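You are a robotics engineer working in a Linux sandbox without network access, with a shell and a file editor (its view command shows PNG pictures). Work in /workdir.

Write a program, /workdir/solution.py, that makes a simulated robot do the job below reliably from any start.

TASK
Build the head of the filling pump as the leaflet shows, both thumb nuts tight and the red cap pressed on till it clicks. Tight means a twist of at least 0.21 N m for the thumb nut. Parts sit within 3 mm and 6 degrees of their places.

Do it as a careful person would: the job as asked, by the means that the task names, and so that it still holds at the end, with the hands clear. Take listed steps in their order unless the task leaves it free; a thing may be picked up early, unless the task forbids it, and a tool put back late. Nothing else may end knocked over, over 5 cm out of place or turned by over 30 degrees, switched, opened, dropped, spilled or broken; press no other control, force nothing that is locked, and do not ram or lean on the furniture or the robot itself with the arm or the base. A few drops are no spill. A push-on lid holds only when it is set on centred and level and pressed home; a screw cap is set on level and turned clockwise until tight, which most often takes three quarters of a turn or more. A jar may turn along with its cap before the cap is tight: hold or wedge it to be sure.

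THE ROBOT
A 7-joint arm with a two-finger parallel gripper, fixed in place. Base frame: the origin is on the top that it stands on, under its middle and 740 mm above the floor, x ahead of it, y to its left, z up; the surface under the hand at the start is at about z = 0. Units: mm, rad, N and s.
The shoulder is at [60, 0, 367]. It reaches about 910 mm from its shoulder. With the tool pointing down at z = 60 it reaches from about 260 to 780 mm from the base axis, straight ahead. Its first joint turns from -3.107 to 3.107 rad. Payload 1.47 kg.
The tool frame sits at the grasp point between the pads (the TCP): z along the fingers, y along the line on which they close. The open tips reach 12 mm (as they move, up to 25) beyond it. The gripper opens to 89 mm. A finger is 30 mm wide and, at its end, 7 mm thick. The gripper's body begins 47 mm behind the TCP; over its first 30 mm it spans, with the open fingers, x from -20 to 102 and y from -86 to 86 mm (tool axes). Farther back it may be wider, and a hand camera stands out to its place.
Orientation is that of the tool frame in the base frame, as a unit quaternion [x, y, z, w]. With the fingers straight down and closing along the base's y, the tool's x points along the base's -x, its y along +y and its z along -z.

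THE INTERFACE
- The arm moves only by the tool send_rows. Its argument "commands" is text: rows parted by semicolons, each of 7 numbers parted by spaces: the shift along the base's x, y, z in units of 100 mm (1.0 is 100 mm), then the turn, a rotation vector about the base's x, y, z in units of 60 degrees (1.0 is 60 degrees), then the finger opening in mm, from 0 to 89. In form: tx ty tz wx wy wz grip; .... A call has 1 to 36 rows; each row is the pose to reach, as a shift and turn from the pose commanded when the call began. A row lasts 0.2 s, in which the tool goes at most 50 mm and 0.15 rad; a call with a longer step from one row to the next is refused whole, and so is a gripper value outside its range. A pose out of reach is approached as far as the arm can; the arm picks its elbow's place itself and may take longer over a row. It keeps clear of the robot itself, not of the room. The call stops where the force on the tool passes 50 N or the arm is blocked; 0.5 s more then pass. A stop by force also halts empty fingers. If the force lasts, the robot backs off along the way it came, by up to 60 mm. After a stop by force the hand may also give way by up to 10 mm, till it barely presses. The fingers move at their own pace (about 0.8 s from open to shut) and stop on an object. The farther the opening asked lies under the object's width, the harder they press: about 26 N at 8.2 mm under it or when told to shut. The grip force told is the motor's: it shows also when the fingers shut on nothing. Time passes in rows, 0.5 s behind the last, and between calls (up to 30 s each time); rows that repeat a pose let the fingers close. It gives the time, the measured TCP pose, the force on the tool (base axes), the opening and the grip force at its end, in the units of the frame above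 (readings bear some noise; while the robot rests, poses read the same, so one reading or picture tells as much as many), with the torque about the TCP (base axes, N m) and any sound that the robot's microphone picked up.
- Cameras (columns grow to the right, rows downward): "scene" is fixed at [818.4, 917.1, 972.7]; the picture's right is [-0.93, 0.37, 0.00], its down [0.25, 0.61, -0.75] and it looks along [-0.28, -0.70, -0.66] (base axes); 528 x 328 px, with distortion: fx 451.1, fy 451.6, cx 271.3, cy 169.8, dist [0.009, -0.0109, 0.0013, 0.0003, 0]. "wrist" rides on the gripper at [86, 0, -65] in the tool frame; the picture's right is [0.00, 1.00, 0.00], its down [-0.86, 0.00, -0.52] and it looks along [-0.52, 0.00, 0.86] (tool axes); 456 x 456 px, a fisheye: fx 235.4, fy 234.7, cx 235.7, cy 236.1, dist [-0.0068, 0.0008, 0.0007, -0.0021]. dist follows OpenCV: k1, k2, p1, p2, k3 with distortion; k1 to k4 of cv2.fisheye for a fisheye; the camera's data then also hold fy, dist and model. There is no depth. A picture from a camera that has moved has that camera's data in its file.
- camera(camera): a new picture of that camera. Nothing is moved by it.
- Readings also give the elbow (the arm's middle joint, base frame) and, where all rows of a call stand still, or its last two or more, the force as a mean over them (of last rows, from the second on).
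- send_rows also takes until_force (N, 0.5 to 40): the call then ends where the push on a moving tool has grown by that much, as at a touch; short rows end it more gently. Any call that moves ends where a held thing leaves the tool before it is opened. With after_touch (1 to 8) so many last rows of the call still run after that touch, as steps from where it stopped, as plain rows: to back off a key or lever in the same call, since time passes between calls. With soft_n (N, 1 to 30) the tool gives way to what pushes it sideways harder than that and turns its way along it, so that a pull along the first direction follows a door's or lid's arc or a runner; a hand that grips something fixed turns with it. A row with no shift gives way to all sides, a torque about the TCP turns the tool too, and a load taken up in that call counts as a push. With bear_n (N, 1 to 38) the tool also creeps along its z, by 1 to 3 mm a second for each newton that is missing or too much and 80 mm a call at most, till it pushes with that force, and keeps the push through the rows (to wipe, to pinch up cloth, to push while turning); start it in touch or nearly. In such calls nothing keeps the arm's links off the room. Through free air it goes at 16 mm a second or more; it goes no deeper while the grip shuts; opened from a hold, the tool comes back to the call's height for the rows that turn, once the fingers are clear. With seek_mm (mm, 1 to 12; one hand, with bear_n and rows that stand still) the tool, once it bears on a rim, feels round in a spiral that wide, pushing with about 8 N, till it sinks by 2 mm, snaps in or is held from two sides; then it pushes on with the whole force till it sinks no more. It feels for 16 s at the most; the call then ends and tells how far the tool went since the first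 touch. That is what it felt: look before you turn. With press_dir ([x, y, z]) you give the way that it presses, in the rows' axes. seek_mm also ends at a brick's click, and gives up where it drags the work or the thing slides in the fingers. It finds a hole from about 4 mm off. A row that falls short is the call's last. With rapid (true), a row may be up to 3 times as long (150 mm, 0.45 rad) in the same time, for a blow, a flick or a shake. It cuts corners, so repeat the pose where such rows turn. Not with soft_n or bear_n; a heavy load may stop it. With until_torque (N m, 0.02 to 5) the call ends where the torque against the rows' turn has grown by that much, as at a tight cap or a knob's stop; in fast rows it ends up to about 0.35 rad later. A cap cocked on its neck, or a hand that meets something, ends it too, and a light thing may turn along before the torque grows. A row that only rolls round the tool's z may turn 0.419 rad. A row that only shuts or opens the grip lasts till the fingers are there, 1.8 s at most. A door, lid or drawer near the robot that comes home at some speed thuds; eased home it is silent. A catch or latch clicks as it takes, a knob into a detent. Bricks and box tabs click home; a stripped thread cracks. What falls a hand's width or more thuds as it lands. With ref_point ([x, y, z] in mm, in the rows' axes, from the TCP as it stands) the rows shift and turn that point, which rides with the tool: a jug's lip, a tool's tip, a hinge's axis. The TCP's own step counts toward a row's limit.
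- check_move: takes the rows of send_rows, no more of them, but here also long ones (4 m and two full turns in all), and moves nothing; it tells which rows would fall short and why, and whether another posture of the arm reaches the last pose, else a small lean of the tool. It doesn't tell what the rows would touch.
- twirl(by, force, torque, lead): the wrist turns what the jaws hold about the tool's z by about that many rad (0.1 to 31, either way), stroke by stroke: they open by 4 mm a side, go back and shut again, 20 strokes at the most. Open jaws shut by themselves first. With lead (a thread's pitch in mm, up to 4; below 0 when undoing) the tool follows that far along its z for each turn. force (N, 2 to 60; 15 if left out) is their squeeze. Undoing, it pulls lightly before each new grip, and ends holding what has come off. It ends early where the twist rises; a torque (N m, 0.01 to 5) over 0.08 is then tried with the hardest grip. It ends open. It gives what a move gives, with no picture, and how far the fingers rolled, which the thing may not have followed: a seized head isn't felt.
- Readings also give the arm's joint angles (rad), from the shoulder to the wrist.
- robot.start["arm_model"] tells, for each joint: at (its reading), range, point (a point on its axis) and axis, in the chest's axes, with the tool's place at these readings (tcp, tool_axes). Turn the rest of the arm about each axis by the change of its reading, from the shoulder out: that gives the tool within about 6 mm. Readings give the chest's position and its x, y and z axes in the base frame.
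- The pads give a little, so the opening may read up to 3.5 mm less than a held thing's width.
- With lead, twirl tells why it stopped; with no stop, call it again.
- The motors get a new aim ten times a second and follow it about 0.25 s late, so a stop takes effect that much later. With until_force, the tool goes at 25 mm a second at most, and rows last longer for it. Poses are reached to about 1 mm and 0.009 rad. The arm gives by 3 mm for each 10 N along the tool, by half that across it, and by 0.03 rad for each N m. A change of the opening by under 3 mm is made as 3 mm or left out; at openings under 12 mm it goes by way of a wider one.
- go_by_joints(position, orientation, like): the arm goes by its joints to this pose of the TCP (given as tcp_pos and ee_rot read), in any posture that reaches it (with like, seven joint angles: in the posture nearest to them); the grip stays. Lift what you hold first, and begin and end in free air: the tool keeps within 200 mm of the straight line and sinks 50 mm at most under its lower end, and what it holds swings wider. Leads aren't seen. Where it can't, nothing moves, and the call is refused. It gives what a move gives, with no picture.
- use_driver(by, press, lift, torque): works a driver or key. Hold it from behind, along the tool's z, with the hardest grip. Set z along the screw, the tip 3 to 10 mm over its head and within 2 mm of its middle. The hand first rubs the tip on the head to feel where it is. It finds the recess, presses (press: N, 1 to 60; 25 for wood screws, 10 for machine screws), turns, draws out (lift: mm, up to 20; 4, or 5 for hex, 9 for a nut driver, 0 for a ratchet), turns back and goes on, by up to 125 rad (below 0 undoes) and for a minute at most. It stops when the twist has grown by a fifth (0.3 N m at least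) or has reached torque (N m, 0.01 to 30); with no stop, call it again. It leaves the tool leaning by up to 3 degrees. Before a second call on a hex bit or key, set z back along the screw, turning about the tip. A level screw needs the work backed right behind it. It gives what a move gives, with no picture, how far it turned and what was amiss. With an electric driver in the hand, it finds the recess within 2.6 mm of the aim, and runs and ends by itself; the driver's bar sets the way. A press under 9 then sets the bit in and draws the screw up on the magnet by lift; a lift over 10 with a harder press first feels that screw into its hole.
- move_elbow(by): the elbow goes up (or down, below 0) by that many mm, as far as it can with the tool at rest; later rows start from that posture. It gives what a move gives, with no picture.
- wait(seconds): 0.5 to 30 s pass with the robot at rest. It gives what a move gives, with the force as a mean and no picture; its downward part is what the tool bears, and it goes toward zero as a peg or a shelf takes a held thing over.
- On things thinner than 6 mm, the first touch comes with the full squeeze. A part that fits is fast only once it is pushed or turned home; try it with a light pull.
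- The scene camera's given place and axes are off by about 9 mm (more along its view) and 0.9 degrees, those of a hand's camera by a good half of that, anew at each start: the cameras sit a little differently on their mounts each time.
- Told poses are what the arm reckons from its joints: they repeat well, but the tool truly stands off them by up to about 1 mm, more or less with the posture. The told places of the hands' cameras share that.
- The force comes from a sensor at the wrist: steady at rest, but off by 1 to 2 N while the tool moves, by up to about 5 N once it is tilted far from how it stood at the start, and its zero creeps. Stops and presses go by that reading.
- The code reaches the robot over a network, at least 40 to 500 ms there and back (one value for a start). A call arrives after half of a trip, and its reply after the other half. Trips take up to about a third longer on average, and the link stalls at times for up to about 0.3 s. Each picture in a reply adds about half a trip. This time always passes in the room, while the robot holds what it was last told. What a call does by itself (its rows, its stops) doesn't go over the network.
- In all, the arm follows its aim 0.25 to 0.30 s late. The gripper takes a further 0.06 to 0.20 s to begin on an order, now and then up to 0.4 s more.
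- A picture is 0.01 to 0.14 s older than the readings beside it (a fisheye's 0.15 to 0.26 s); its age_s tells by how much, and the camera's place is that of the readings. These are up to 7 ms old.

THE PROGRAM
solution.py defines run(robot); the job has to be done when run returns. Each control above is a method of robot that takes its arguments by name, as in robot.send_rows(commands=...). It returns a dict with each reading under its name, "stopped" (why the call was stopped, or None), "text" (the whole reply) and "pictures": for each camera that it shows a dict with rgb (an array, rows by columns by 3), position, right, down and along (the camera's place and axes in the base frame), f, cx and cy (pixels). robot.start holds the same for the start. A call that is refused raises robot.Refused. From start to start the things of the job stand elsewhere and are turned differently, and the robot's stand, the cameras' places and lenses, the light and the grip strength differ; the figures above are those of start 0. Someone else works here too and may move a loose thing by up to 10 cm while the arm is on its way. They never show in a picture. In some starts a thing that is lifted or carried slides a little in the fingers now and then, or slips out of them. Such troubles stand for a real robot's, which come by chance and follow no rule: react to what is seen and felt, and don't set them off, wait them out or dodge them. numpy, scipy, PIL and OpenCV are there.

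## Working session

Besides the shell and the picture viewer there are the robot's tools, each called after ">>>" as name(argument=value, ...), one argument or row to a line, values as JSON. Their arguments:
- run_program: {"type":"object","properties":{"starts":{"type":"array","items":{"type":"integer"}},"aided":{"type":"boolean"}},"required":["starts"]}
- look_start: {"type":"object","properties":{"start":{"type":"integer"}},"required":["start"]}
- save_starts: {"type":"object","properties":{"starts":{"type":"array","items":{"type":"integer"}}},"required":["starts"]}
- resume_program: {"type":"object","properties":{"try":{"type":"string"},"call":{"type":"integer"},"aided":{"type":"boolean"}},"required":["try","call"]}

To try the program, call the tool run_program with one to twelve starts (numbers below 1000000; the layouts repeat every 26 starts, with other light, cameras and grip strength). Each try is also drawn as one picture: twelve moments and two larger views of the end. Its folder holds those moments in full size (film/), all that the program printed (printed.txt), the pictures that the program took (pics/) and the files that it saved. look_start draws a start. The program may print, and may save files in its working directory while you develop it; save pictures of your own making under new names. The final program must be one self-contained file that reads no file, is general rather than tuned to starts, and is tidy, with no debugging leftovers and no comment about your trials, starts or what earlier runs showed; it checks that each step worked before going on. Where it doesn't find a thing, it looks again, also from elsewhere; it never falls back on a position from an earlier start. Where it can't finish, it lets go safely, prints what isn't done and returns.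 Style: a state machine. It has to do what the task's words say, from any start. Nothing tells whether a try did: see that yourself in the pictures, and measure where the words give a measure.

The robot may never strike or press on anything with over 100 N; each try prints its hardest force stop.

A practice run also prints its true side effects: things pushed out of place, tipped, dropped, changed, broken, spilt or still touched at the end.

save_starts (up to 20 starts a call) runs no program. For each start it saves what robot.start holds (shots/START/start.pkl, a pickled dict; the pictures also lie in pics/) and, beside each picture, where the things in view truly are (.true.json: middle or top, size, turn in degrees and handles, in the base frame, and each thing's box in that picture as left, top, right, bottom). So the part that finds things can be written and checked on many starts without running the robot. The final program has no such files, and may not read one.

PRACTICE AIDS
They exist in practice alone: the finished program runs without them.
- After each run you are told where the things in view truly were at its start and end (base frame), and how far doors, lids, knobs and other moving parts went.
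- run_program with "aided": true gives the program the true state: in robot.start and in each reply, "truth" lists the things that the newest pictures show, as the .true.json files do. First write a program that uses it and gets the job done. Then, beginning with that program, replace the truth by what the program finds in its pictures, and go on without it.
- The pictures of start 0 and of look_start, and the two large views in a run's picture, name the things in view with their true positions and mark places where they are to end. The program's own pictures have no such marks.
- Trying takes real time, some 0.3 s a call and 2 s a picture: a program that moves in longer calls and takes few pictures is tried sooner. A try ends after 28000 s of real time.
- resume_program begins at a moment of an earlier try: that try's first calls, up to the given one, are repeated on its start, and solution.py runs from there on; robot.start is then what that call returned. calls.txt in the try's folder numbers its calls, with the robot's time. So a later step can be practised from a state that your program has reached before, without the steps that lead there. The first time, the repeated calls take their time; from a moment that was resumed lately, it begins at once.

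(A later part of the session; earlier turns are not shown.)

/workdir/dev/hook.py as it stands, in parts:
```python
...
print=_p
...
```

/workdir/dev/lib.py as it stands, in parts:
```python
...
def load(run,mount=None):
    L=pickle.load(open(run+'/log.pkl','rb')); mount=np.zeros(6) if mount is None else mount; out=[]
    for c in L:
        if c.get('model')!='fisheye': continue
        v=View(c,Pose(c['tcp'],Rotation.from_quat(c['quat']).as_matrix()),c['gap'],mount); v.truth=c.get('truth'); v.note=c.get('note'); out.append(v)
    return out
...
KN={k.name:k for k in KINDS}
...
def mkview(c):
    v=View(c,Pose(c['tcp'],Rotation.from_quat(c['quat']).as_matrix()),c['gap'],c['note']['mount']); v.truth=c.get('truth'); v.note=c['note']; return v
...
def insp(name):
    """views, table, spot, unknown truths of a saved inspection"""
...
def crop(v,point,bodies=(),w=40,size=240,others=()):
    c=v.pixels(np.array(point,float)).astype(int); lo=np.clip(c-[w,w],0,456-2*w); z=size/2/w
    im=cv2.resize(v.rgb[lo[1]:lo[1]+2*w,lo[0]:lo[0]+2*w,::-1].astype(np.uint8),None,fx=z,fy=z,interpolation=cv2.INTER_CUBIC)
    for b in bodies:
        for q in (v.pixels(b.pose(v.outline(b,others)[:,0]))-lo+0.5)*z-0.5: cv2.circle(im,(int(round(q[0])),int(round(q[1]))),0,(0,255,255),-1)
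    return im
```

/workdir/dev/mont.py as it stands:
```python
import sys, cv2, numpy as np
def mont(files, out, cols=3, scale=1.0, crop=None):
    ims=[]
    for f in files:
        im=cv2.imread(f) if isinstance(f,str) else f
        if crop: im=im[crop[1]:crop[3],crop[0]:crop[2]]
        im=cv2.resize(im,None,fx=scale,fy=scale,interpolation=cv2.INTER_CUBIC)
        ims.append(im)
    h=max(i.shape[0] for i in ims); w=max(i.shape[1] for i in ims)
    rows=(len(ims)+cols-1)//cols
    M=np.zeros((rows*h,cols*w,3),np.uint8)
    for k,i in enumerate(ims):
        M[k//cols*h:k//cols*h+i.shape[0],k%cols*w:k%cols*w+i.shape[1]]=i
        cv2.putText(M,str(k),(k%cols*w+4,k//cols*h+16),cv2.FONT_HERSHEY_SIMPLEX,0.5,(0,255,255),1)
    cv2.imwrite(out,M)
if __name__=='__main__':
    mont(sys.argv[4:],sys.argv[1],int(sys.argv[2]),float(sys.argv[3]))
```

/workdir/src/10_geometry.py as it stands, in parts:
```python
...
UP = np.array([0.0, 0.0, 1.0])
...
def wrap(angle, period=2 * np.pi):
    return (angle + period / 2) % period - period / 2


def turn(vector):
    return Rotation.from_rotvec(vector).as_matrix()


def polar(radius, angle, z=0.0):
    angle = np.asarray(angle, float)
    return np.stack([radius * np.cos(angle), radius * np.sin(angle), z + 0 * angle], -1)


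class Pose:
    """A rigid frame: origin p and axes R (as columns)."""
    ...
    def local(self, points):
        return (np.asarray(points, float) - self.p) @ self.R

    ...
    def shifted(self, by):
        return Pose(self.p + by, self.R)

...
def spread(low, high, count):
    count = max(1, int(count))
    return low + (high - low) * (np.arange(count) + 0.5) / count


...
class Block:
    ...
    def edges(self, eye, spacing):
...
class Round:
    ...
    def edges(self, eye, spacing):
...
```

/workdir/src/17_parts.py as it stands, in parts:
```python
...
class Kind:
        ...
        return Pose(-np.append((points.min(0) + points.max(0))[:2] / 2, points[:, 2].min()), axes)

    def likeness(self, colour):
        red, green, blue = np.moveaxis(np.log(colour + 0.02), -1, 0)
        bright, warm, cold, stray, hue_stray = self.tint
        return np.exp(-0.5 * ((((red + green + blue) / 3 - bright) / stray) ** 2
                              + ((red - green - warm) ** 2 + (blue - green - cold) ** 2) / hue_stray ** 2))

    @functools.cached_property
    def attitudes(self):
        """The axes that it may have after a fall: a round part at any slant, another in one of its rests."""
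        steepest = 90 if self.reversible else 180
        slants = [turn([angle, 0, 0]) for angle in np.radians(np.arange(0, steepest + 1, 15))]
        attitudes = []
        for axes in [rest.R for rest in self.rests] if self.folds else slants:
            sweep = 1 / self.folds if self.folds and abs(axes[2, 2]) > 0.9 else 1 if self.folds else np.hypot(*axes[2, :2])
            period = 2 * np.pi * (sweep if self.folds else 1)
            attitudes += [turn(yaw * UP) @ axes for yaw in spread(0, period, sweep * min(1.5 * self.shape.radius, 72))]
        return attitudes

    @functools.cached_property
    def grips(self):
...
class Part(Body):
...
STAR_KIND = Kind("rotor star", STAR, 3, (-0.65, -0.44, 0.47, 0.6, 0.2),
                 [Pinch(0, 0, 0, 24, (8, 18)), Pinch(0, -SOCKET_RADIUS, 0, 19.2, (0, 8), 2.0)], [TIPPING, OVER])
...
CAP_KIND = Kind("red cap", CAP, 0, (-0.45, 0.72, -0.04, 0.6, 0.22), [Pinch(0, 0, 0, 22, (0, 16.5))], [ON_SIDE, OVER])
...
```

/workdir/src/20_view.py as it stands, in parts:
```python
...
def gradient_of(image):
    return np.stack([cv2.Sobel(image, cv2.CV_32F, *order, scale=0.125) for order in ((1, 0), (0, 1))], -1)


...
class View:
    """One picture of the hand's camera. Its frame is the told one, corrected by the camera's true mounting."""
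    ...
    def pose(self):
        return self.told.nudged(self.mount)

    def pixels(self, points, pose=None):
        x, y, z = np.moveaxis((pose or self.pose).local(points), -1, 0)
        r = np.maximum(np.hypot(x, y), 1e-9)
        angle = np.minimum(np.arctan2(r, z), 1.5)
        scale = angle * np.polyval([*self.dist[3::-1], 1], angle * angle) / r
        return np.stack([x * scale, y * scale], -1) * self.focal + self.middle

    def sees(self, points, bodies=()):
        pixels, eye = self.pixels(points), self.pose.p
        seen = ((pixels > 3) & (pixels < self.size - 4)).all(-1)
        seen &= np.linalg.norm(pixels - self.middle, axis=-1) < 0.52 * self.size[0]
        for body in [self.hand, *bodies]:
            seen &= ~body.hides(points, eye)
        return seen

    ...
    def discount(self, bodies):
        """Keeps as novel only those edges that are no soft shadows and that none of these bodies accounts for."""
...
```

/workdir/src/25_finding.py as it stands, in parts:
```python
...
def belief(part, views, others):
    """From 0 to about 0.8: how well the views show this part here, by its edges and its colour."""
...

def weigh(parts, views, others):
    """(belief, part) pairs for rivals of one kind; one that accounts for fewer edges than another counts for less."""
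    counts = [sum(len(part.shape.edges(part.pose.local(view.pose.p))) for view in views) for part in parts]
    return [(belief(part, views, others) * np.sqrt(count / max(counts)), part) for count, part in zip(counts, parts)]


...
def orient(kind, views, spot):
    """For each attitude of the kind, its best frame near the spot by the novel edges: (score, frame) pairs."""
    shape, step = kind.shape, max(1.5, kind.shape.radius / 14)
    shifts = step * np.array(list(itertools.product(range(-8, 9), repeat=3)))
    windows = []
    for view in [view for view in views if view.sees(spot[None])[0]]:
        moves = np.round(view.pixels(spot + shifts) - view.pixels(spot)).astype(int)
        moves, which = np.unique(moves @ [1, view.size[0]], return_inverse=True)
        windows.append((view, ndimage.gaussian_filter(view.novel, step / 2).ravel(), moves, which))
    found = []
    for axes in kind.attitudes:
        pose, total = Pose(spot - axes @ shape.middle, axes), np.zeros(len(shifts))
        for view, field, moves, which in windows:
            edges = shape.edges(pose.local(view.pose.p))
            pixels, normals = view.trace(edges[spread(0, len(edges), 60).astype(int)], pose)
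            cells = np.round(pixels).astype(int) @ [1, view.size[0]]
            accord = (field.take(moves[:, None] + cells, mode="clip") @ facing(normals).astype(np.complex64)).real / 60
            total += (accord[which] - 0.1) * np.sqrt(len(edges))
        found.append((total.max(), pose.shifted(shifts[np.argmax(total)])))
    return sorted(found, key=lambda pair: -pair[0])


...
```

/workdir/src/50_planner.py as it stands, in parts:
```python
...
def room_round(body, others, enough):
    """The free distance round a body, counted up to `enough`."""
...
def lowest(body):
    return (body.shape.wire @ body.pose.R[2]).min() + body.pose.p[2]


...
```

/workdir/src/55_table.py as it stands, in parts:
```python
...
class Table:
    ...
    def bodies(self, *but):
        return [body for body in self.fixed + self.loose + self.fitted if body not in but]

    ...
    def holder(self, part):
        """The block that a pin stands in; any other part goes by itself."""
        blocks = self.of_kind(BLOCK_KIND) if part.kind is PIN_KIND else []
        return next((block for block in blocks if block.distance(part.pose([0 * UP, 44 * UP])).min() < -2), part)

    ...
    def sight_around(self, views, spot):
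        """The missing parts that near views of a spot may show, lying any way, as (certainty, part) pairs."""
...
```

```bash
cd /workdir && cat > dev/t76.py <<'EOF'
exec(open('dev/lib.py').read())
H={}
for f in('all0','all1'): H.update(pickle.load(open('dev/hyp/%s.pkl'%f,'rb')))
def err(p,x):
    lean=np.degrees(p.pose.lean); c=(p.pose(p.shape.wire).min(0)+p.pose(p.shape.wire).max(0))/2
    return min(np.linalg.norm(p.middle-x['centre']),np.linalg.norm(c-x['centre'])),min(abs(lean-x['tilt']),abs(180-lean-x['tilt']) if p.kind.reversible else 999)
if __name__=='__main__':
  for n in sorted(H):
    k,x,S=H[n]; kind=KN[k]; V,a,spot,T=insp(n); t=a.table
    P=[(c,Part(kind,Pose(p,R))) for c,p,R in sorted(S,key=lambda s:-s[0])]
    P=[(c,p) for c,p in P if min(room_round(p,t.bodies(t.holder(p)),1.0),lowest(p))>-2.5]
    good=[(c,p) for c,p in P if err(p,x)[0]<(8 if kind is STAR_KIND else 5) and err(p,x)[1]<15]
    bad=[(c,p) for c,p in P if not any(p is q for _,q in good) and (np.linalg.norm(p.middle-x['centre'])<25 or all(np.linalg.norm(p.middle-y['centre'])>25 for y in T))]
    g=good[0][0] if good else 0; b=bad[0][0] if bad else 0
    if g<b+0.1 or g<0.36: print(n,k,x['centre'],x['tilt'],'d%.0f'%np.linalg.norm(x['centre']-spot),'good %.2f bad %.2f'%(g,b),bad and 'off %.0f/%.0f l%.0f'%(*err(bad[0][1],x),np.degrees(bad[0][1].pose.lean)))
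  print(len(H))
EOF
OMP_NUM_THREADS=1 timeout 560 python dev/t76.py 2>&1 | cut -c1-200 | tail -70
```

```text
104_020 roller pin [411.0, 9.0, 102.0] 18 d21 good 0.22 bad 0.30 off 6/14 l32
104_023 roller pin [411.0, 9.0, 102.0] 18 d21 good 0.00 bad 0.19 off 7/15 l33
107_028 roller pin [370.0, 403.0, 75.0] 90 d7 good 0.41 bad 0.40 off 9/31 l59
108_053 roller [493.0, 82.0, 83.0] 90 d59 good 0.30 bad 0.11 off 5/45 l45
108_069 roller [493.0, 82.0, 83.0] 90 d2 good 0.27 bad 0.16 off 2/90 l0
108_088 roller [493.0, 82.0, 83.0] 90 d3 good 0.35 bad 0.00 []
110_098 red cap [488.0, -357.0, 11.0] 90 d28 good 0.76 bad 0.70 off 2/90 l180
111_024 roller pin [409.0, 187.0, 75.0] 90 d25 good 0.53 bad 0.45 off 8/23 l67
112_109 roller [453.0, -67.0, 99.0] 90 d19 good 0.28 bad 0.26 off 2/90 l0
114_020 roller pin [384.0, -65.0, 75.0] 90 d28 good 0.33 bad 0.31 off 12/34 l56
114_045 roller pin [384.0, -65.0, 75.0] 90 d6 good 0.42 bad 0.45 off 6/24 l66
115_014 roller pin [693.0, 12.0, 26.0] 0 d26 good 0.32 bad 0.20 off 13/13 l13
115_036 roller pin [484.0, -9.0, 85.0] 104 d7 good 0.00 bad 0.36 off 6/14 l90
115_039 roller pin [484.0, -9.0, 85.0] 104 d6 good 0.39 bad 0.33 off 12/14 l90
115_042 roller pin [484.0, -9.0, 85.0] 104 d6 good 0.46 bad 0.42 off 7/3 l79
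118_015 roller pin [395.0, 216.0, 26.0] 0 d2 good 0.45 bad 0.56 off 39/0 l0
120_025 roller pin [462.0, 386.0, 38.0] 0 d32 good 0.51 bad 0.59 off 27/0 l0
122_014 roller pin [320.0, 190.0, 85.0] 119 d25 good 0.36 bad 0.15 off 10/29 l90
125_035 roller pin [492.0, -33.0, 75.0] 90 d33 good 0.46 bad 0.38 off 9/29 l61
125_108 red cap [17.0, -378.0, 11.0] 90 d14 good 0.43 bad 0.43 off 2/90 l180
125_115 red cap [117.0, -293.0, 11.0] 90 d7 good 0.52 bad 0.54 off 2/90 l180
125_122 red cap [244.0, -240.0, 11.0] 90 d3 good 0.50 bad 0.49 off 3/90 l180
125_129 red cap [140.0, -317.0, 11.0] 90 d6 good 0.51 bad 0.52 off 2/90 l180
125_136 red cap [20.0, -299.0, 11.0] 90 d2 good 0.43 bad 0.50 off 1/90 l180
125_142 red cap [11.0, -281.0, 11.0] 90 d20 good 0.39 bad 0.54 off 2/90 l180
125_149 red cap [112.0, -298.0, 11.0] 90 d3 good 0.59 bad 0.56 off 2/90 l0
125_156 red cap [243.0, -240.0, 11.0] 90 d3 good 0.48 bad 0.54 off 3/90 l180
125_162 red cap [230.0, -240.0, 11.0] 90 d12 good 0.50 bad 0.44 off 3/90 l180
125_169 red cap [120.0, -324.0, 11.0] 90 d7 good 0.51 bad 0.54 off 2/90 l180
125
```

```bash
cd /workdir && cat > dev/t77.py <<'EOF'
exec(open('dev/t76.py').read().split("if __name__")[0])
rows=[]
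for n in sys.argv[2:]:
    k,x,S=H[n]; kind=KN[k]; V,a,spot,T=insp(n); t=a.table
    P=[(c,Part(kind,Pose(p,R))) for c,p,R in sorted(S,key=lambda s:-s[0])]
    P=[(c,p) for c,p in P if min(room_round(p,t.bodies(t.holder(p)),1.0),lowest(p))>-2.5]
    good=[p for c,p in P if err(p,x)[0]<5 and err(p,x)[1]<15]; bad=[p for c,p in P if not any(p is q for q in good)]
    w=int(sys.argv[1])
    for B in([],good[:1],bad[:1]):
        rows.append(np.hstack([crop(v,x['centre'],B,w,180,t.bodies()) for v in (V*2)[:4]]))
rows=[np.vstack(rows[i:i+3]) for i in range(0,len(rows),3)]
cv2.imwrite('v/a.png',np.vstack([np.hstack((rows+rows)[i:i+2]) for i in range(0,len(rows),2)]))
EOF
OMP_NUM_THREADS=1 timeout 560 python dev/t77.py 26 125_142 110_098 112_109 108_069
```

```text
(no output)
```

View /workdir/v/a.png

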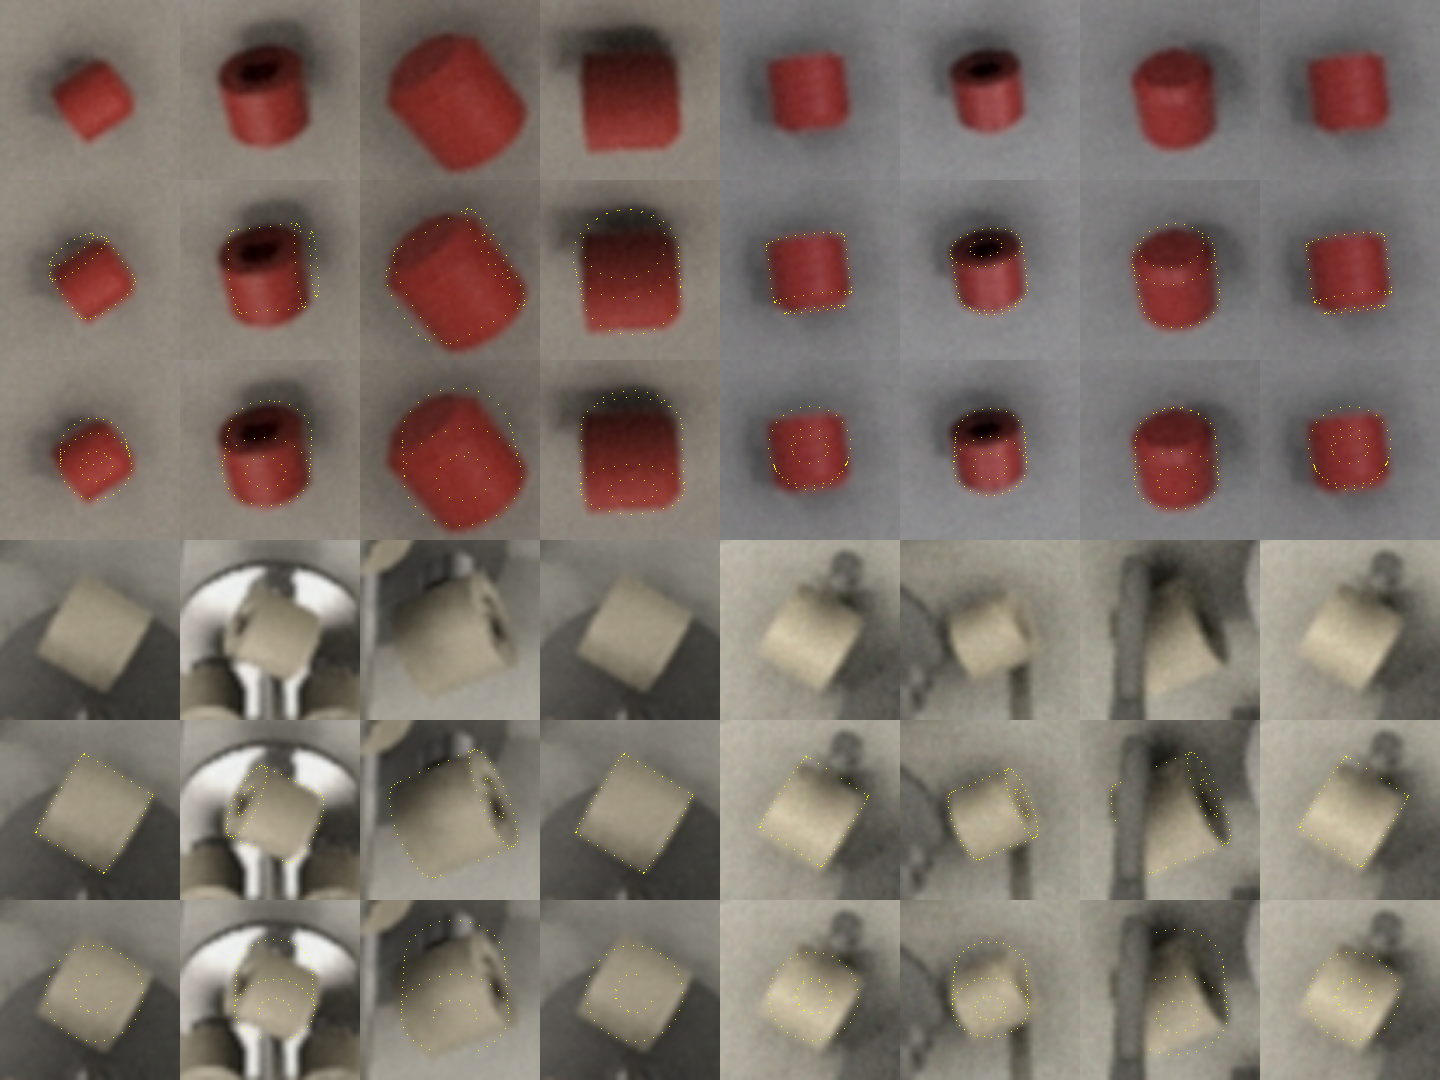

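```bash
cd /workdir && cat > dev/t78.py <<'EOF'
exec(open('dev/t76.py').read().split("if __name__")[0])
out={}
for n in sorted(H)[int(sys.argv[1])::2]:
    k,x,S=H[n]; kind=KN[k]; V,a,spot,T=insp(n); t=a.table; B=t.bodies()
    for v in V: v.discount(B)
    P=[(c,Part(kind,Pose(p,R))) for c,p,R in sorted(S,key=lambda s:-s[0])]
    P=[(c,p) for c,p in P if min(room_round(p,t.bodies(t.holder(p)),1.0),lowest(p))>-2.5 and c>0.1]
    if not P: continue
    parts=[p for c,p in P]; base=[v.novel for v in V]; sc=[]
    for size,pw in((1,1),(3,1),(3,2),(5,0.5),(5,1),(5,2)):
        for v,b in zip(V,base):
            power=(gradient_of(v.smooth)**2).sum((2,3))+1e-3
            v.novel=(b*(power/ndimage.maximum_filter(power,size))**pw).astype(np.complex64)
        sc.append([c for c,p in weigh(parts,V,B)])
    lab=[]
    for p in parts:
        e=err(p,x)
        lab.append(1 if e[0]<(8 if kind is STAR_KIND else 5) and e[1]<15 else 0 if np.linalg.norm(p.middle-x['centre'])<25 else -1 if all(np.linalg.norm(p.middle-y['centre'])>25 for y in T) else 2)
    out[n]=(k,np.array(lab),np.array(sc))
pickle.dump(out,open('dev/hyp/crest%s.pkl'%sys.argv[1],'wb'))
EOF
export OMP_NUM_THREADS=1; (timeout 560 python dev/t78.py 0 &  timeout 560 python dev/t78.py 1; wait); cat > dev/t79.py <<'EOF'
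import pickle,numpy as np
np.set_printoptions(precision=2,suppress=True,linewidth=200)
D={}
for i in(0,1): D.update(pickle.load(open('dev/hyp/crest%d.pkl'%i,'rb')))
G=[];R=[];F=[]
for n,(k,lab,sc) in sorted(D.items()):
    f=lambda l: sc[:,lab==l].max(1) if (lab==l).any() else np.zeros(len(sc))
    g,r,fa=f(1),f(0),f(-1)
    if g[0]>0:
        G.append(g); R.append(r/g); F.append(fa)
        if (r/g).max()>0.85: print(n,k[-5:],g*1.5,r/g)
G,R,F=map(np.array,(G,R,F))
print('good pct',*[np.percentile(G,q,axis=0)*1.5 for q in(5,20,50)],sep='\n'); print('ratio',np.percentile(R,[50,90],axis=0),(R>1).sum(0),(R>0.85).sum(0),sep='\n'); print('false',np.sort(F,0)[-6:]*1.5)
EOF
python dev/t79.py
```

```text
104_020 r pin [0.22 0.12 0.09 0.13 0.1  0.06] [1.37 1.52 1.54 1.59 1.74 1.89]
105_126 b nut [0.8  0.48 0.38 0.52 0.41 0.3 ] [0.87 0.88 0.91 0.92 0.94 0.95]
105_129 b nut [0.79 0.48 0.37 0.51 0.4  0.28] [0.8  0.85 0.88 0.9  0.95 1.01]
105_132 b nut [0.83 0.52 0.41 0.55 0.43 0.32] [0.8  0.83 0.85 0.88 0.91 0.94]
105_135 b nut [0.8  0.49 0.38 0.51 0.4  0.28] [0.81 0.82 0.82 0.89 0.91 0.92]
107_028 r pin [0.41 0.25 0.18 0.26 0.19 0.12] [0.97 0.93 0.91 0.97 0.98 0.99]
108_043 r pin [0.11 0.07 0.06 0.07 0.06 0.04] [1.92 1.58 1.53 1.64 1.52 1.46]
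110_076 guide [0.47 0.29 0.2  0.33 0.25 0.17] [0.73 0.83 0.91 0.8  0.86 0.96]
110_098 d cap [0.76 0.55 0.42 0.61 0.51 0.37] [0.93 0.91 0.9  0.92 0.91 0.92]
111_024 r pin [0.53 0.32 0.23 0.34 0.25 0.16] [0.85 0.84 0.86 0.88 0.9  0.92]
112_032 r pin [0.07 0.07 0.06 0.07 0.06 0.04] [3.03 2.32 2.12 2.42 2.18 2.03]
112_036 r pin [0.11 0.08 0.07 0.07 0.06 0.05] [2.25 2.2  2.05 2.43 2.26 2.02]
114_020 r pin [0.33 0.2  0.14 0.21 0.15 0.09] [0.95 0.97 1.01 0.92 0.93 0.93]
114_030 r pin [0.37 0.26 0.21 0.25 0.19 0.14] [0.9  0.9  0.92 0.91 0.91 0.94]
114_045 r pin [0.42 0.23 0.16 0.26 0.18 0.1 ] [1.07 1.11 1.21 1.08 1.16 1.35]
115_039 r pin [0.39 0.22 0.16 0.23 0.15 0.09] [0.83 0.76 0.72 0.8  0.82 0.86]
115_042 r pin [0.46 0.25 0.17 0.28 0.19 0.11] [0.92 0.94 0.97 0.91 0.91 0.94]
115_114 b nut [0.84 0.54 0.42 0.57 0.45 0.33] [0.85 0.84 0.84 0.89 0.91 0.92]
115_117 b nut [0.79 0.5  0.39 0.55 0.44 0.31] [0.79 0.81 0.81 0.85 0.87 0.89]
125_035 r pin [0.46 0.24 0.17 0.27 0.19 0.12] [0.82 0.83 0.83 0.84 0.86 0.86]
125_108 d cap [0.43 0.27 0.2  0.31 0.25 0.18] [1.01 1.05 1.06 1.04 1.05 1.07]
125_115 d cap [0.52 0.35 0.27 0.4  0.32 0.24] [1.04 0.95 0.93 0.97 0.95 0.94]
125_122 d cap [0.5  0.34 0.26 0.38 0.3  0.21] [0.99 0.9  0.87 0.93 0.91 0.9 ]
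125_129 d cap [0.51 0.34 0.26 0.39 0.31 0.22] [1.03 0.92 0.88 0.95 0.91 0.86]
125_136 d cap [0.43 0.28 0.21 0.32 0.26 0.18] [1.15 1.18 1.24 1.13 1.15 1.17]
125_142 d cap [0.39 0.28 0.23 0.31 0.26 0.2 ] [1.36 1.12 1.06 1.22 1.11 1.04]
125_149 d cap [0.59 0.39 0.28 0.44 0.34 0.23] [0.95 1.02 1.07 1.01 1.04 1.1 ]
125_156 d cap [0.48 0.33 0.25 0.36 0.29 0.21] [1.13 1.07 1.08 1.1  1.1  1.12]
125_162 d cap [0.5  0.33 0.25 0.37 0.3  0.22] [0.88 0.92 0.94 0.89 0.9  0.91]
125_169 d cap [0.51 0.34 0.25 0.38 0.3  0.2 ] [1.06 0.98 0.95 1.01 1.   1.01]
127_101 d cap [0.97 0.72 0.58 0.79 0.66 0.5 ] [0.88 0.93 0.95 0.91 0.94 0.96]
good pct
[0.22 0.13 0.09 0.14 0.1  0.07]
[0.41 0.25 0.18 0.27 0.19 0.12]
[0.54 0.33 0.25 0.36 0.29 0.2 ]
ratio
[[0.48 0.41 0.39 0.42 0.39 0.39]
 [0.98 0.95 0.95 0.97 0.95 0.99]]
[12 10 11 11 11 12]
[22 23 25 27 30 31]
false [[0.14 0.09 0.06 0.1  0.07 0.04]
 [0.17 0.1  0.07 0.1  0.07 0.04]
 [0.19 0.1  0.07 0.11 0.08 0.05]
 [0.19 0.1  0.08 0.12 0.08 0.05]
 [0.2  0.11 0.08 0.12 0.08 0.06]
 [0.21 0.11 0.09 0.14 0.1  0.06]]
```

```bash
cd /workdir && cat > dev/t80.py <<'EOF'
exec(open('dev/lib.py').read())
L=pickle.load(open('runs/018_start125/log.pkl','rb')); ims=[]
for i,c in enumerate(L):
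    if i<100: continue
    v=mkview(c)
    for x in v.truth or []:
        if x['name']=='shaft cap':
            d=np.linalg.norm(v.pose.p-x['centre'])
            if d<185 and v.sees(np.array([x['centre']],float))[0]: ims.append((d,i,crop(v,x['centre'],(),int(4200/d),240)))
ims.sort(key=lambda t:t[0]); ims=ims[:24]; print([(round(d),i) for d,i,_ in ims])
I=[m for *_,m in ims]+[np.zeros((240,240,3),np.uint8)]*24
cv2.imwrite('v/a.png',np.vstack([np.hstack(I[i:i+6]) for i in range(0,24,6)]))
EOF
OMP_NUM_THREADS=1 timeout 560 python dev/t80.py
```

```text
[(106, 167), (107, 168), (108, 107), (112, 127), (113, 135), (113, 154), (113, 120), (113, 121), (113, 175), (113, 155), (113, 174), (114, 134), (115, 128), (115, 113), (116, 114), (118, 161), (119, 141), (119, 147), (120, 148), (141, 101), (158, 172), (158, 125), (159, 159), (159, 152)]
```

View /workdir/v/a.png

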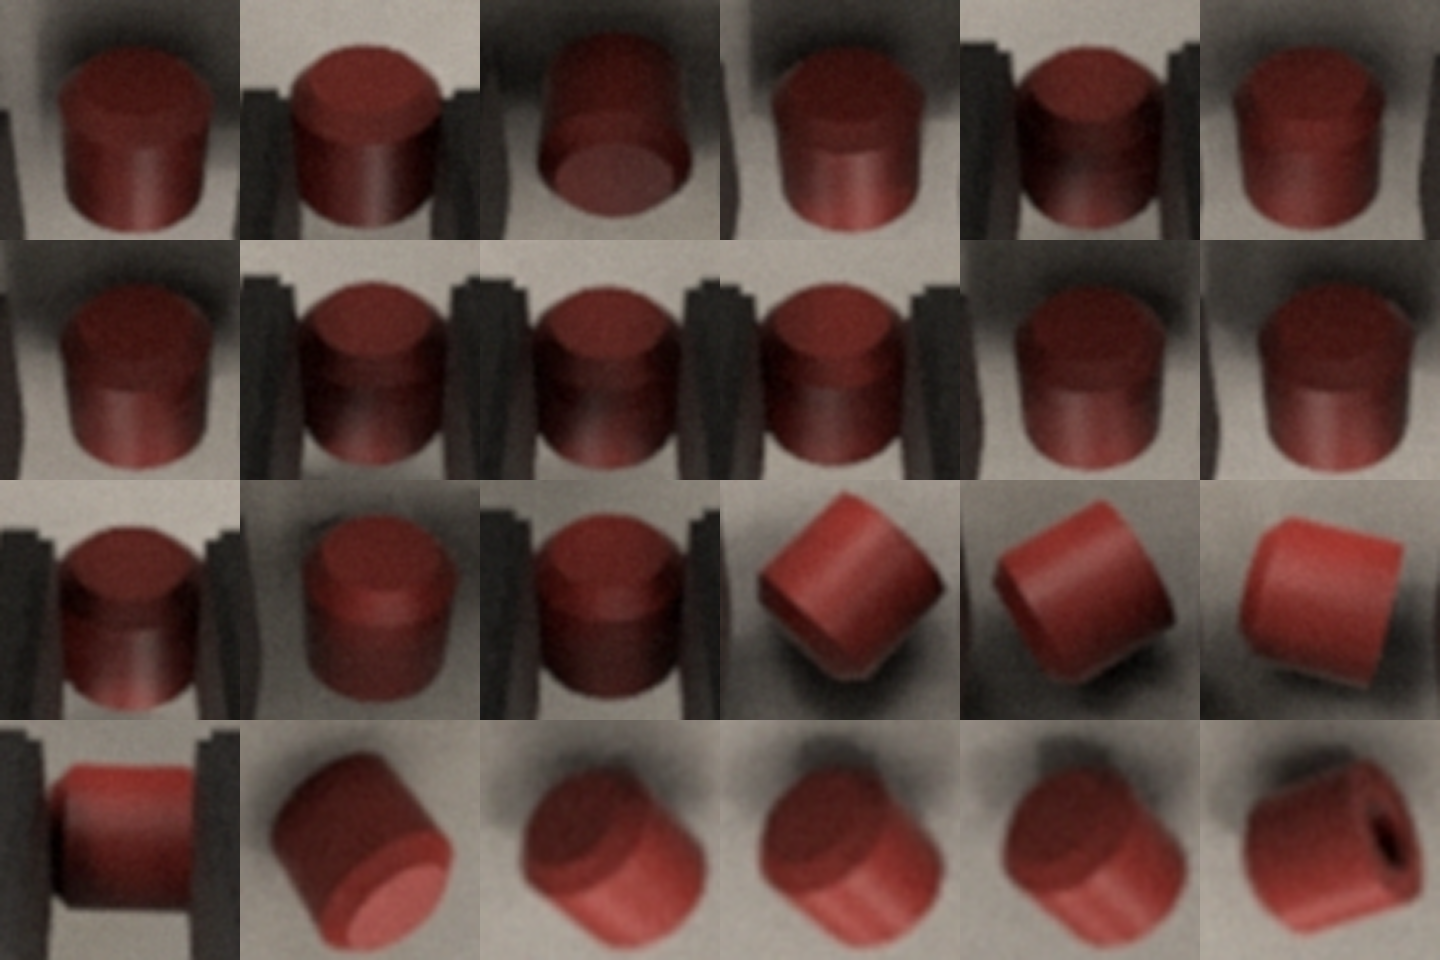

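```bash
cd /workdir && cat > dev/t81.py <<'EOF'
exec(open('dev/t76.py').read().split("if __name__")[0])
def hue(kind,colour):
    red,green,blue=np.moveaxis(np.log(colour+0.02),-1,0); _,warm,cold,_,hs=kind.tint
    return np.exp(-0.5*((red-green-warm)**2+(blue-green-cold)**2)/hs**2)
_d=View.discount; MODE=[0,None]
def disc(self,b):
    _d(self,b); k=MODE[1]
    if MODE[0]:
        red,green,blue=np.moveaxis(np.log(cv2.GaussianBlur(self.rgb,(0,0),0.7)/self.ground+0.02),-1,0); _,warm,cold,_,hs=k.tint
        share=((red-green)*warm+(blue-green)*cold)/(warm**2+cold**2)
        m=np.clip(ndimage.maximum_filter(share,3)*2.5-0.5,0,1)
        self.novel=(self.novel*m).astype(np.complex64)
View.discount=disc
for n in [n for n in sorted(H) if H[n][0] in sys.argv[2].split(',')][int(sys.argv[1])::2]:
    k,x,S=H[n]; kind=KN[k]; V,a,spot,T=insp(n); t=a.table; t.wanted=lambda:[kind]; o=[]
    for m in(0,1):
        MODE[:]=m,kind
        S2=t.sight_around(V,spot) if m else [(c,Part(kind,Pose(p,R))) for c,p,R in S]
        P=[(c,p) for c,p in sorted(S2,key=lambda s:-s[0]) if min(room_round(p,t.bodies(t.holder(p)),1.0),lowest(p))>-2.5][:3]
        o.append(' '.join('%.2f(%.0f,l%.0f,y%.0f)'%(c,err(p,x)[0],np.degrees(p.pose.lean),np.degrees(np.arctan2(p.pose.R[1,2],p.pose.R[0,2])) if 0.1<p.pose.lean<3 else 0) for c,p in P))
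    print(n,x['tilt'],x['yaw'],'|',o[0],'|',o[1],flush=True)
EOF
export OMP_NUM_THREADS=1; (timeout 560 python dev/t81.py 0 'red cap' &  timeout 560 python dev/t81.py 1 'red cap'; wait) | sort
```

```text
108_155 0 96.0 | 0.97(1,l0,y0) 0.97(1,l0,y0) 0.74(0,l180,y0) | 0.89(1,l0,y0) 0.89(1,l0,y0) 0.57(0,l180,y0)
110_098 90 -129.0 | 0.76(1,l90,y142) 0.71(2,l90,y-37) 0.70(2,l180,y0) | 0.67(1,l90,y142) 0.66(2,l180,y0) 0.64(1,l0,y0)
113_009 0 152.0 | 1.09(1,l0,y0) 1.08(1,l0,y0) 1.07(1,l0,y0) | 0.98(1,l0,y0) 0.97(1,l0,y0) 0.96(1,l0,y0)
116_126 0 -38.0 | 0.48(2,l0,y0) 0.47(2,l0,y0) 0.24(2,l90,y-132) | 0.42(2,l0,y0) 0.41(2,l0,y0) 0.21(2,l90,y-132)
125_108 90 -73.0 | 0.43(2,l180,y0) 0.43(3,l90,y-161) 0.42(2,l90,y17) | 0.35(2,l180,y0) 0.34(3,l90,y-161) 0.32(3,l0,y0)
125_115 90 -166.0 | 0.54(2,l180,y0) 0.52(2,l90,y-77) 0.49(4,l90,y108) | 0.43(2,l180,y0) 0.41(2,l90,y-78) 0.36(3,l90,y107)
125_122 90 -135.0 | 0.50(2,l90,y-46) 0.49(3,l180,y0) 0.46(3,l0,y0) | 0.42(2,l90,y-46) 0.41(3,l180,y0) 0.39(4,l90,y135)
125_129 90 -165.0 | 0.52(2,l180,y0) 0.51(1,l90,y-75) 0.46(2,l0,y0) | 0.42(2,l180,y0) 0.40(1,l90,y-75) 0.36(2,l0,y0)
125_136 90 164.0 | 0.50(1,l180,y0) 0.49(1,l180,y0) 0.48(1,l0,y0) | 0.40(1,l180,y0) 0.40(1,l0,y0) 0.39(1,l0,y0)
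125_142 90 -69.0 | 0.54(2,l180,y0) 0.48(3,l0,y0) 0.46(3,l0,y0) | 0.40(2,l180,y0) 0.38(3,l0,y0) 0.38(3,l0,y0)
125_149 90 106.0 | 0.59(1,l90,y15) 0.56(2,l0,y0) 0.53(2,l0,y0) | 0.50(1,l90,y15) 0.47(2,l0,y0) 0.45(2,l0,y0)
125_156 90 45.0 | 0.54(3,l180,y0) 0.50(4,l0,y0) 0.49(4,l0,y0) | 0.46(3,l180,y0) 0.40(3,l90,y-46) 0.38(4,l0,y0)
125_162 90 48.0 | 0.50(4,l90,y140) 0.47(2,l90,y-42) 0.44(3,l180,y0) | 0.41(4,l90,y140) 0.40(2,l90,y-43) 0.39(3,l180,y0)
125_169 90 15.0 | 0.54(2,l180,y0) 0.51(2,l90,y-76) 0.48(5,l90,y106) | 0.42(2,l180,y0) 0.38(2,l90,y-76) 0.38(4,l90,y103)
127_101 0 -142.0 | 0.97(1,l0,y0) 0.85(3,l180,y0) 0.50(9,l0,y0) | 0.89(1,l0,y0) 0.81(3,l180,y0) 0.50(9,l0,y0)
```

```bash
cd /workdir && cat > dev/t82.py <<'EOF'
exec(open('dev/t76.py').read().split("if __name__")[0])
def share(v,k):
    red,green,blue=np.moveaxis(v.rgb/v.ground,-1,0)
    return np.clip((np.log(red+0.02)-np.log(green+0.02))/0.72*3-1,0,1)
def sil(part,V,M):
    tot=0
    for v,m in zip(V,M):
        px=v.pixels(part.pose(part.shape.wire)); c=np.round(v.pixels(part.middle)).astype(int)
        w=m[max(0,c[1]-36):c[1]+36,max(0,c[0]-36):c[0]+36]
        if w.shape!=(72,72) or w.sum()<30: continue
        hull=cv2.convexHull(px.astype(np.float32))[:,0]; mo=cv2.moments(hull); ce=np.array([mo['m10'],mo['m01']])/mo['m00']
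        cy,cx=ndimage.center_of_mass(w); sc=np.sqrt(w.sum()/mo['m00']) if SC else 1
        im=np.zeros((288,288),np.uint8); cv2.fillConvexPoly(im,np.round((((hull-ce)*sc+[cx,cy]+0.5)*4-0.5)*16).astype(np.int32),255,8,4)
        im=cv2.resize(im,(72,72),interpolation=cv2.INTER_AREA)/255
        tot+=np.abs(im-w).sum()/w.sum()
    return tot/len(V)
for n in [n for n in sorted(H) if H[n][0]=='red cap']:
    k,x,S=H[n]; kind=KN[k]; V,a,spot,T=insp(n); M=[share(v,kind) for v in V]; o=[]
    for SC in(0,1):
        r=[]
        for rest in kind.rests:
            c=[]
            for yaw in (np.radians(np.arange(0,360,10)) if 0.1<rest.lean<3 else [0]):
                R=turn(yaw*UP)@rest.R; p=Part(kind,Pose(x['centre']-R@kind.shape.middle,R)); c.append((sil(p,V,M),np.degrees(np.arctan2(R[1,2],R[0,2]))))
            c.sort(); r.append('%.3f'%c[0][0]+('(y%.0f, rev %.3f)'%(c[0][1],min(s for s,y in c if abs(wrap(y-c[0][1],360))>120)) if len(c)>1 else ''))
        o.append(' '.join(r))
    print(n,x['tilt'],wrap(x['yaw']+90,360),x['size'],'|',' | '.join(o))
EOF
export OMP_NUM_THREADS=1; timeout 560 python dev/t82.py
```

```text
108_155 0 -174.0 [22.0, 22.0, 20.0] | 0.097 0.186(y-110, rev 0.188) 0.115 | 0.042 0.138(y-140, rev 0.148) 0.040
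110_098 90 -39.0 [22.0, 22.0, 20.0] | 0.098 0.078(y140, rev 0.088) 0.108 | 0.083 0.034(y140, rev 0.048) 0.090
113_009 0 -118.0 [22.0, 22.0, 20.0] | 0.064 0.149(y80, rev 0.149) 0.077 | 0.035 0.099(y70, rev 0.099) 0.035
116_126 0 52.0 [22.0, 22.0, 20.0] | 0.135 0.201(y140, rev 0.208) 0.142 | 0.093 0.146(y40, rev 0.151) 0.093
125_108 90 17.0 [22.0, 22.0, 20.0] | 0.192 0.080(y-160, rev 0.095) 0.190 | 0.176 0.038(y-160, rev 0.063) 0.170
125_115 90 -76.0 [22.0, 22.0, 20.0] | 0.185 0.081(y-80, rev 0.096) 0.194 | 0.154 0.041(y-80, rev 0.063) 0.153
125_122 90 -45.0 [22.0, 22.0, 20.0] | 0.183 0.085(y-50, rev 0.099) 0.192 | 0.154 0.047(y-50, rev 0.064) 0.150
125_129 90 -75.0 [22.0, 22.0, 20.0] | 0.190 0.083(y-80, rev 0.098) 0.198 | 0.156 0.045(y-80, rev 0.060) 0.154
125_136 90 -106.0 [22.0, 22.0, 20.0] | 0.179 0.082(y-100, rev 0.096) 0.186 | 0.151 0.050(y-100, rev 0.065) 0.149
125_142 90 21.0 [22.0, 22.0, 20.0] | 0.169 0.072(y-160, rev 0.083) 0.171 | 0.123 0.033(y-160, rev 0.059) 0.124
125_149 90 -164.0 [22.0, 22.0, 20.0] | 0.152 0.084(y20, rev 0.097) 0.159 | 0.136 0.044(y20, rev 0.067) 0.134
125_156 90 135.0 [22.0, 22.0, 20.0] | 0.183 0.084(y-50, rev 0.098) 0.191 | 0.153 0.045(y-50, rev 0.062) 0.151
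125_162 90 138.0 [22.0, 22.0, 20.0] | 0.186 0.094(y-50, rev 0.106) 0.191 | 0.166 0.037(y-40, rev 0.060) 0.165
125_169 90 105.0 [22.0, 22.0, 20.0] | 0.195 0.091(y-80, rev 0.105) 0.203 | 0.156 0.046(y-80, rev 0.061) 0.153
127_101 0 -52.0 [22.0, 22.0, 20.0] | 0.553 0.574(y-100, rev 0.577) 0.556 | 0.896 0.889(y-150, rev 0.890) 0.893
```

```bash
cd /workdir && python - <<'EOF'
p='src/25_finding.py'; s=open(p).read()
s=s.replace('''def weigh(parts, views, others):
    """(belief, part) pairs for rivals of one kind; one that accounts for fewer edges than another counts for less."""
    counts = [sum(len(part.shape.edges(part.pose.local(view.pose.p))) for view in views) for part in parts]
    return [(belief(part, views, others) * np.sqrt(count / max(counts)), part) for count, part in zip(counts, parts)]
''','''def contour_fits(kind, poses, views):
    """The cap's edges look alike from all sides, its red patch does not: how well each frame fits that, up to 1."""
    ways, misfits = polar(1, spread(0, 2 * np.pi, 32))[:, :2].T, np.full(len(poses), 0.1)
    for view in views * (kind is CAP_KIND):
        for i, pose in enumerate(poses):
            pixels = view.pixels(pose(kind.shape.wire))
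            near = np.linalg.norm(view.red_pixels - pixels.mean(0), axis=1) < 0.8 * np.ptp(pixels, axis=0).max()
            patch = view.red_pixels[near] if near.sum() > 100 else pixels[:, :1] * [1, 0]
            misfits[i] += min(np.abs(np.fft.rfft((patch @ ways).max(0) - (pixels @ ways).max(0))[2:] / 32).sum(), 2)
    return misfits.min(initial=np.inf) / misfits


def weigh(parts, views, others):
    """(belief, part) pairs for rivals of one kind; one that accounts for fewer edges than another counts for less."""
    counts = [sum(len(part.shape.edges(part.pose.local(view.pose.p))) for view in views) for part in parts]
    fits = contour_fits(parts[0].kind, [part.pose for part in parts], views) if parts else []
    return [(belief(part, views, others) * np.sqrt(count / max(counts)) * fit, part)
            for count, fit, part in zip(counts, fits, parts)]
''')
s=s.replace('''        found.append((total.max(), pose.shifted(shifts[np.argmax(total)])))
    return sorted(found, key=lambda pair: -pair[0])
''','''        scores.append(total.max())
        poses.append(pose.shifted(shifts[np.argmax(total)]))
    return zip(scores * contour_fits(kind, poses, views), poses)
''').replace('''    found = []
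    for axes in kind.attitudes:''','''    scores, poses = [], []
    for axes in kind.attitudes:''')
open(p,'w').write(s)
p='src/20_view.py'; s=open(p).read()
s=s.replace('''    def pixels(self, points, pose=None):''','''    @functools.cached_property
    def red_pixels(self):
        red, green, blue = cv2.split(np.log(cv2.resize(self.rgb, None, fx=2, fy=2) / self.ground + 0.02))
        return np.argwhere(cv2.medianBlur(red + blue - 2 * green, 5) > 0.33)[:, ::-1] / 2 - 0.25

    def pixels(self, points, pose=None):''')
open(p,'w').write(s)
EOF
cat > dev/t81.py <<'EOF'
exec(open('dev/t76.py').read().split("if __name__")[0])
for n in [n for n in sorted(H) if H[n][0] in sys.argv[2].split(',')][int(sys.argv[1])::2]:
    k,x,S=H[n]; kind=KN[k]; V,a,spot,T=insp(n); t=a.table; t.wanted=lambda:[kind]; t0=time.time()
    P=[(c,p) for c,p in sorted(t.sight_around(V,spot),key=lambda s:-s[0]) if min(room_round(p,t.bodies(t.holder(p)),1.0),lowest(p))>-2.5][:4]
    print(n,x['tilt'],wrap(x['yaw']-90,360),'|',' '.join('%.2f(%.0f,l%.0f,y%.0f)'%(c,err(p,x)[0],np.degrees(p.pose.lean),np.degrees(np.arctan2(p.pose.R[1,2],p.pose.R[0,2])) if 0.1<p.pose.lean<3 else 0) for c,p in P),'%.0fs'%(time.time()-t0),[len(v.red_pixels) for v in V],flush=True)
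EOF
export OMP_NUM_THREADS=1; (timeout 560 python dev/t81.py 0 'red cap' &  timeout 560 python dev/t81.py 1 'red cap'; wait) | sort
```

```text
108_155 0 6.0 | 0.98(1,l0,y0) 0.95(1,l0,y0) 0.75(0,l180,y0) -0.00(19,l0,y0) 6s [5923, 5267, 7427]
110_098 90 141.0 | 0.76(1,l90,y142) 0.58(2,l90,y-37) 0.47(1,l0,y0) 0.46(1,l0,y0) 5s [3668, 3260, 4243]
113_009 0 62.0 | 1.04(1,l0,y0) 1.01(1,l0,y0) 0.79(1,l180,y0) -0.01(112,l0,y0) 6s [1896, 1522, 2765]
116_126 0 -128.0 | 0.48(2,l0,y0) 0.19(2,l180,y0) 6s [3919, 5290, 7679, 7063]
125_108 90 -163.0 | 0.43(3,l90,y-161) 0.32(2,l90,y17) 0.16(3,l0,y0) -0.01(22,l0,y0) 8s [3260, 4059, 6893, 5311]
125_115 90 104.0 | 0.52(2,l90,y-77) 0.32(5,l90,y103) 0.24(2,l180,y0) 0.19(3,l0,y0) 6s [3262, 4027, 5905, 6112]
125_122 90 135.0 | 0.50(2,l90,y-46) 0.34(4,l90,y134) 0.19(3,l0,y0) 0.19(4,l0,y0) 5s [3270, 4590, 4819, 6155]
125_129 90 105.0 | 0.51(1,l90,y-75) 0.33(4,l90,y104) 0.18(2,l180,y0) 0.16(2,l0,y0) 7s [3333, 4960, 5285, 5748]
125_136 90 74.0 | 0.43(1,l90,y-99) 0.34(4,l90,y79) 0.27(1,l180,y0) 0.26(1,l0,y0) 5s [3462, 4278, 5383, 6322]
125_142 90 -159.0 | 0.39(1,l90,y-160) 0.26(2,l90,y19) 0.26(2,l180,y0) 0.23(3,l0,y0) 5s [3361, 4384, 6831, 5039]
125_149 90 16.0 | 0.59(1,l90,y15) 0.24(2,l0,y0) -0.00(23,l0,y0) 6s [3215, 4486, 5249, 6440]
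125_156 90 -45.0 | 0.48(3,l90,y-46) 0.30(5,l90,y135) 0.19(4,l0,y0) 0.19(4,l0,y0) 6s [3225, 3634, 4918, 6153]
125_162 90 -42.0 | 0.47(2,l90,y-43) 0.35(4,l90,y140) 0.18(3,l180,y0) 0.17(5,l0,y0) 7s [3243, 4732, 4610, 5642]
125_169 90 -75.0 | 0.50(2,l90,y-76) 0.31(4,l90,y102) 0.22(2,l180,y0) 0.17(3,l0,y0) 7s [2729, 4456, 5042, 6321]
127_101 0 128.0 | 0.93(1,l0,y0) 0.87(3,l180,y0) 0.50(9,l0,y0) 0.34(9,l0,y0) 6s [2874, 4243, 5148, 5422]
```

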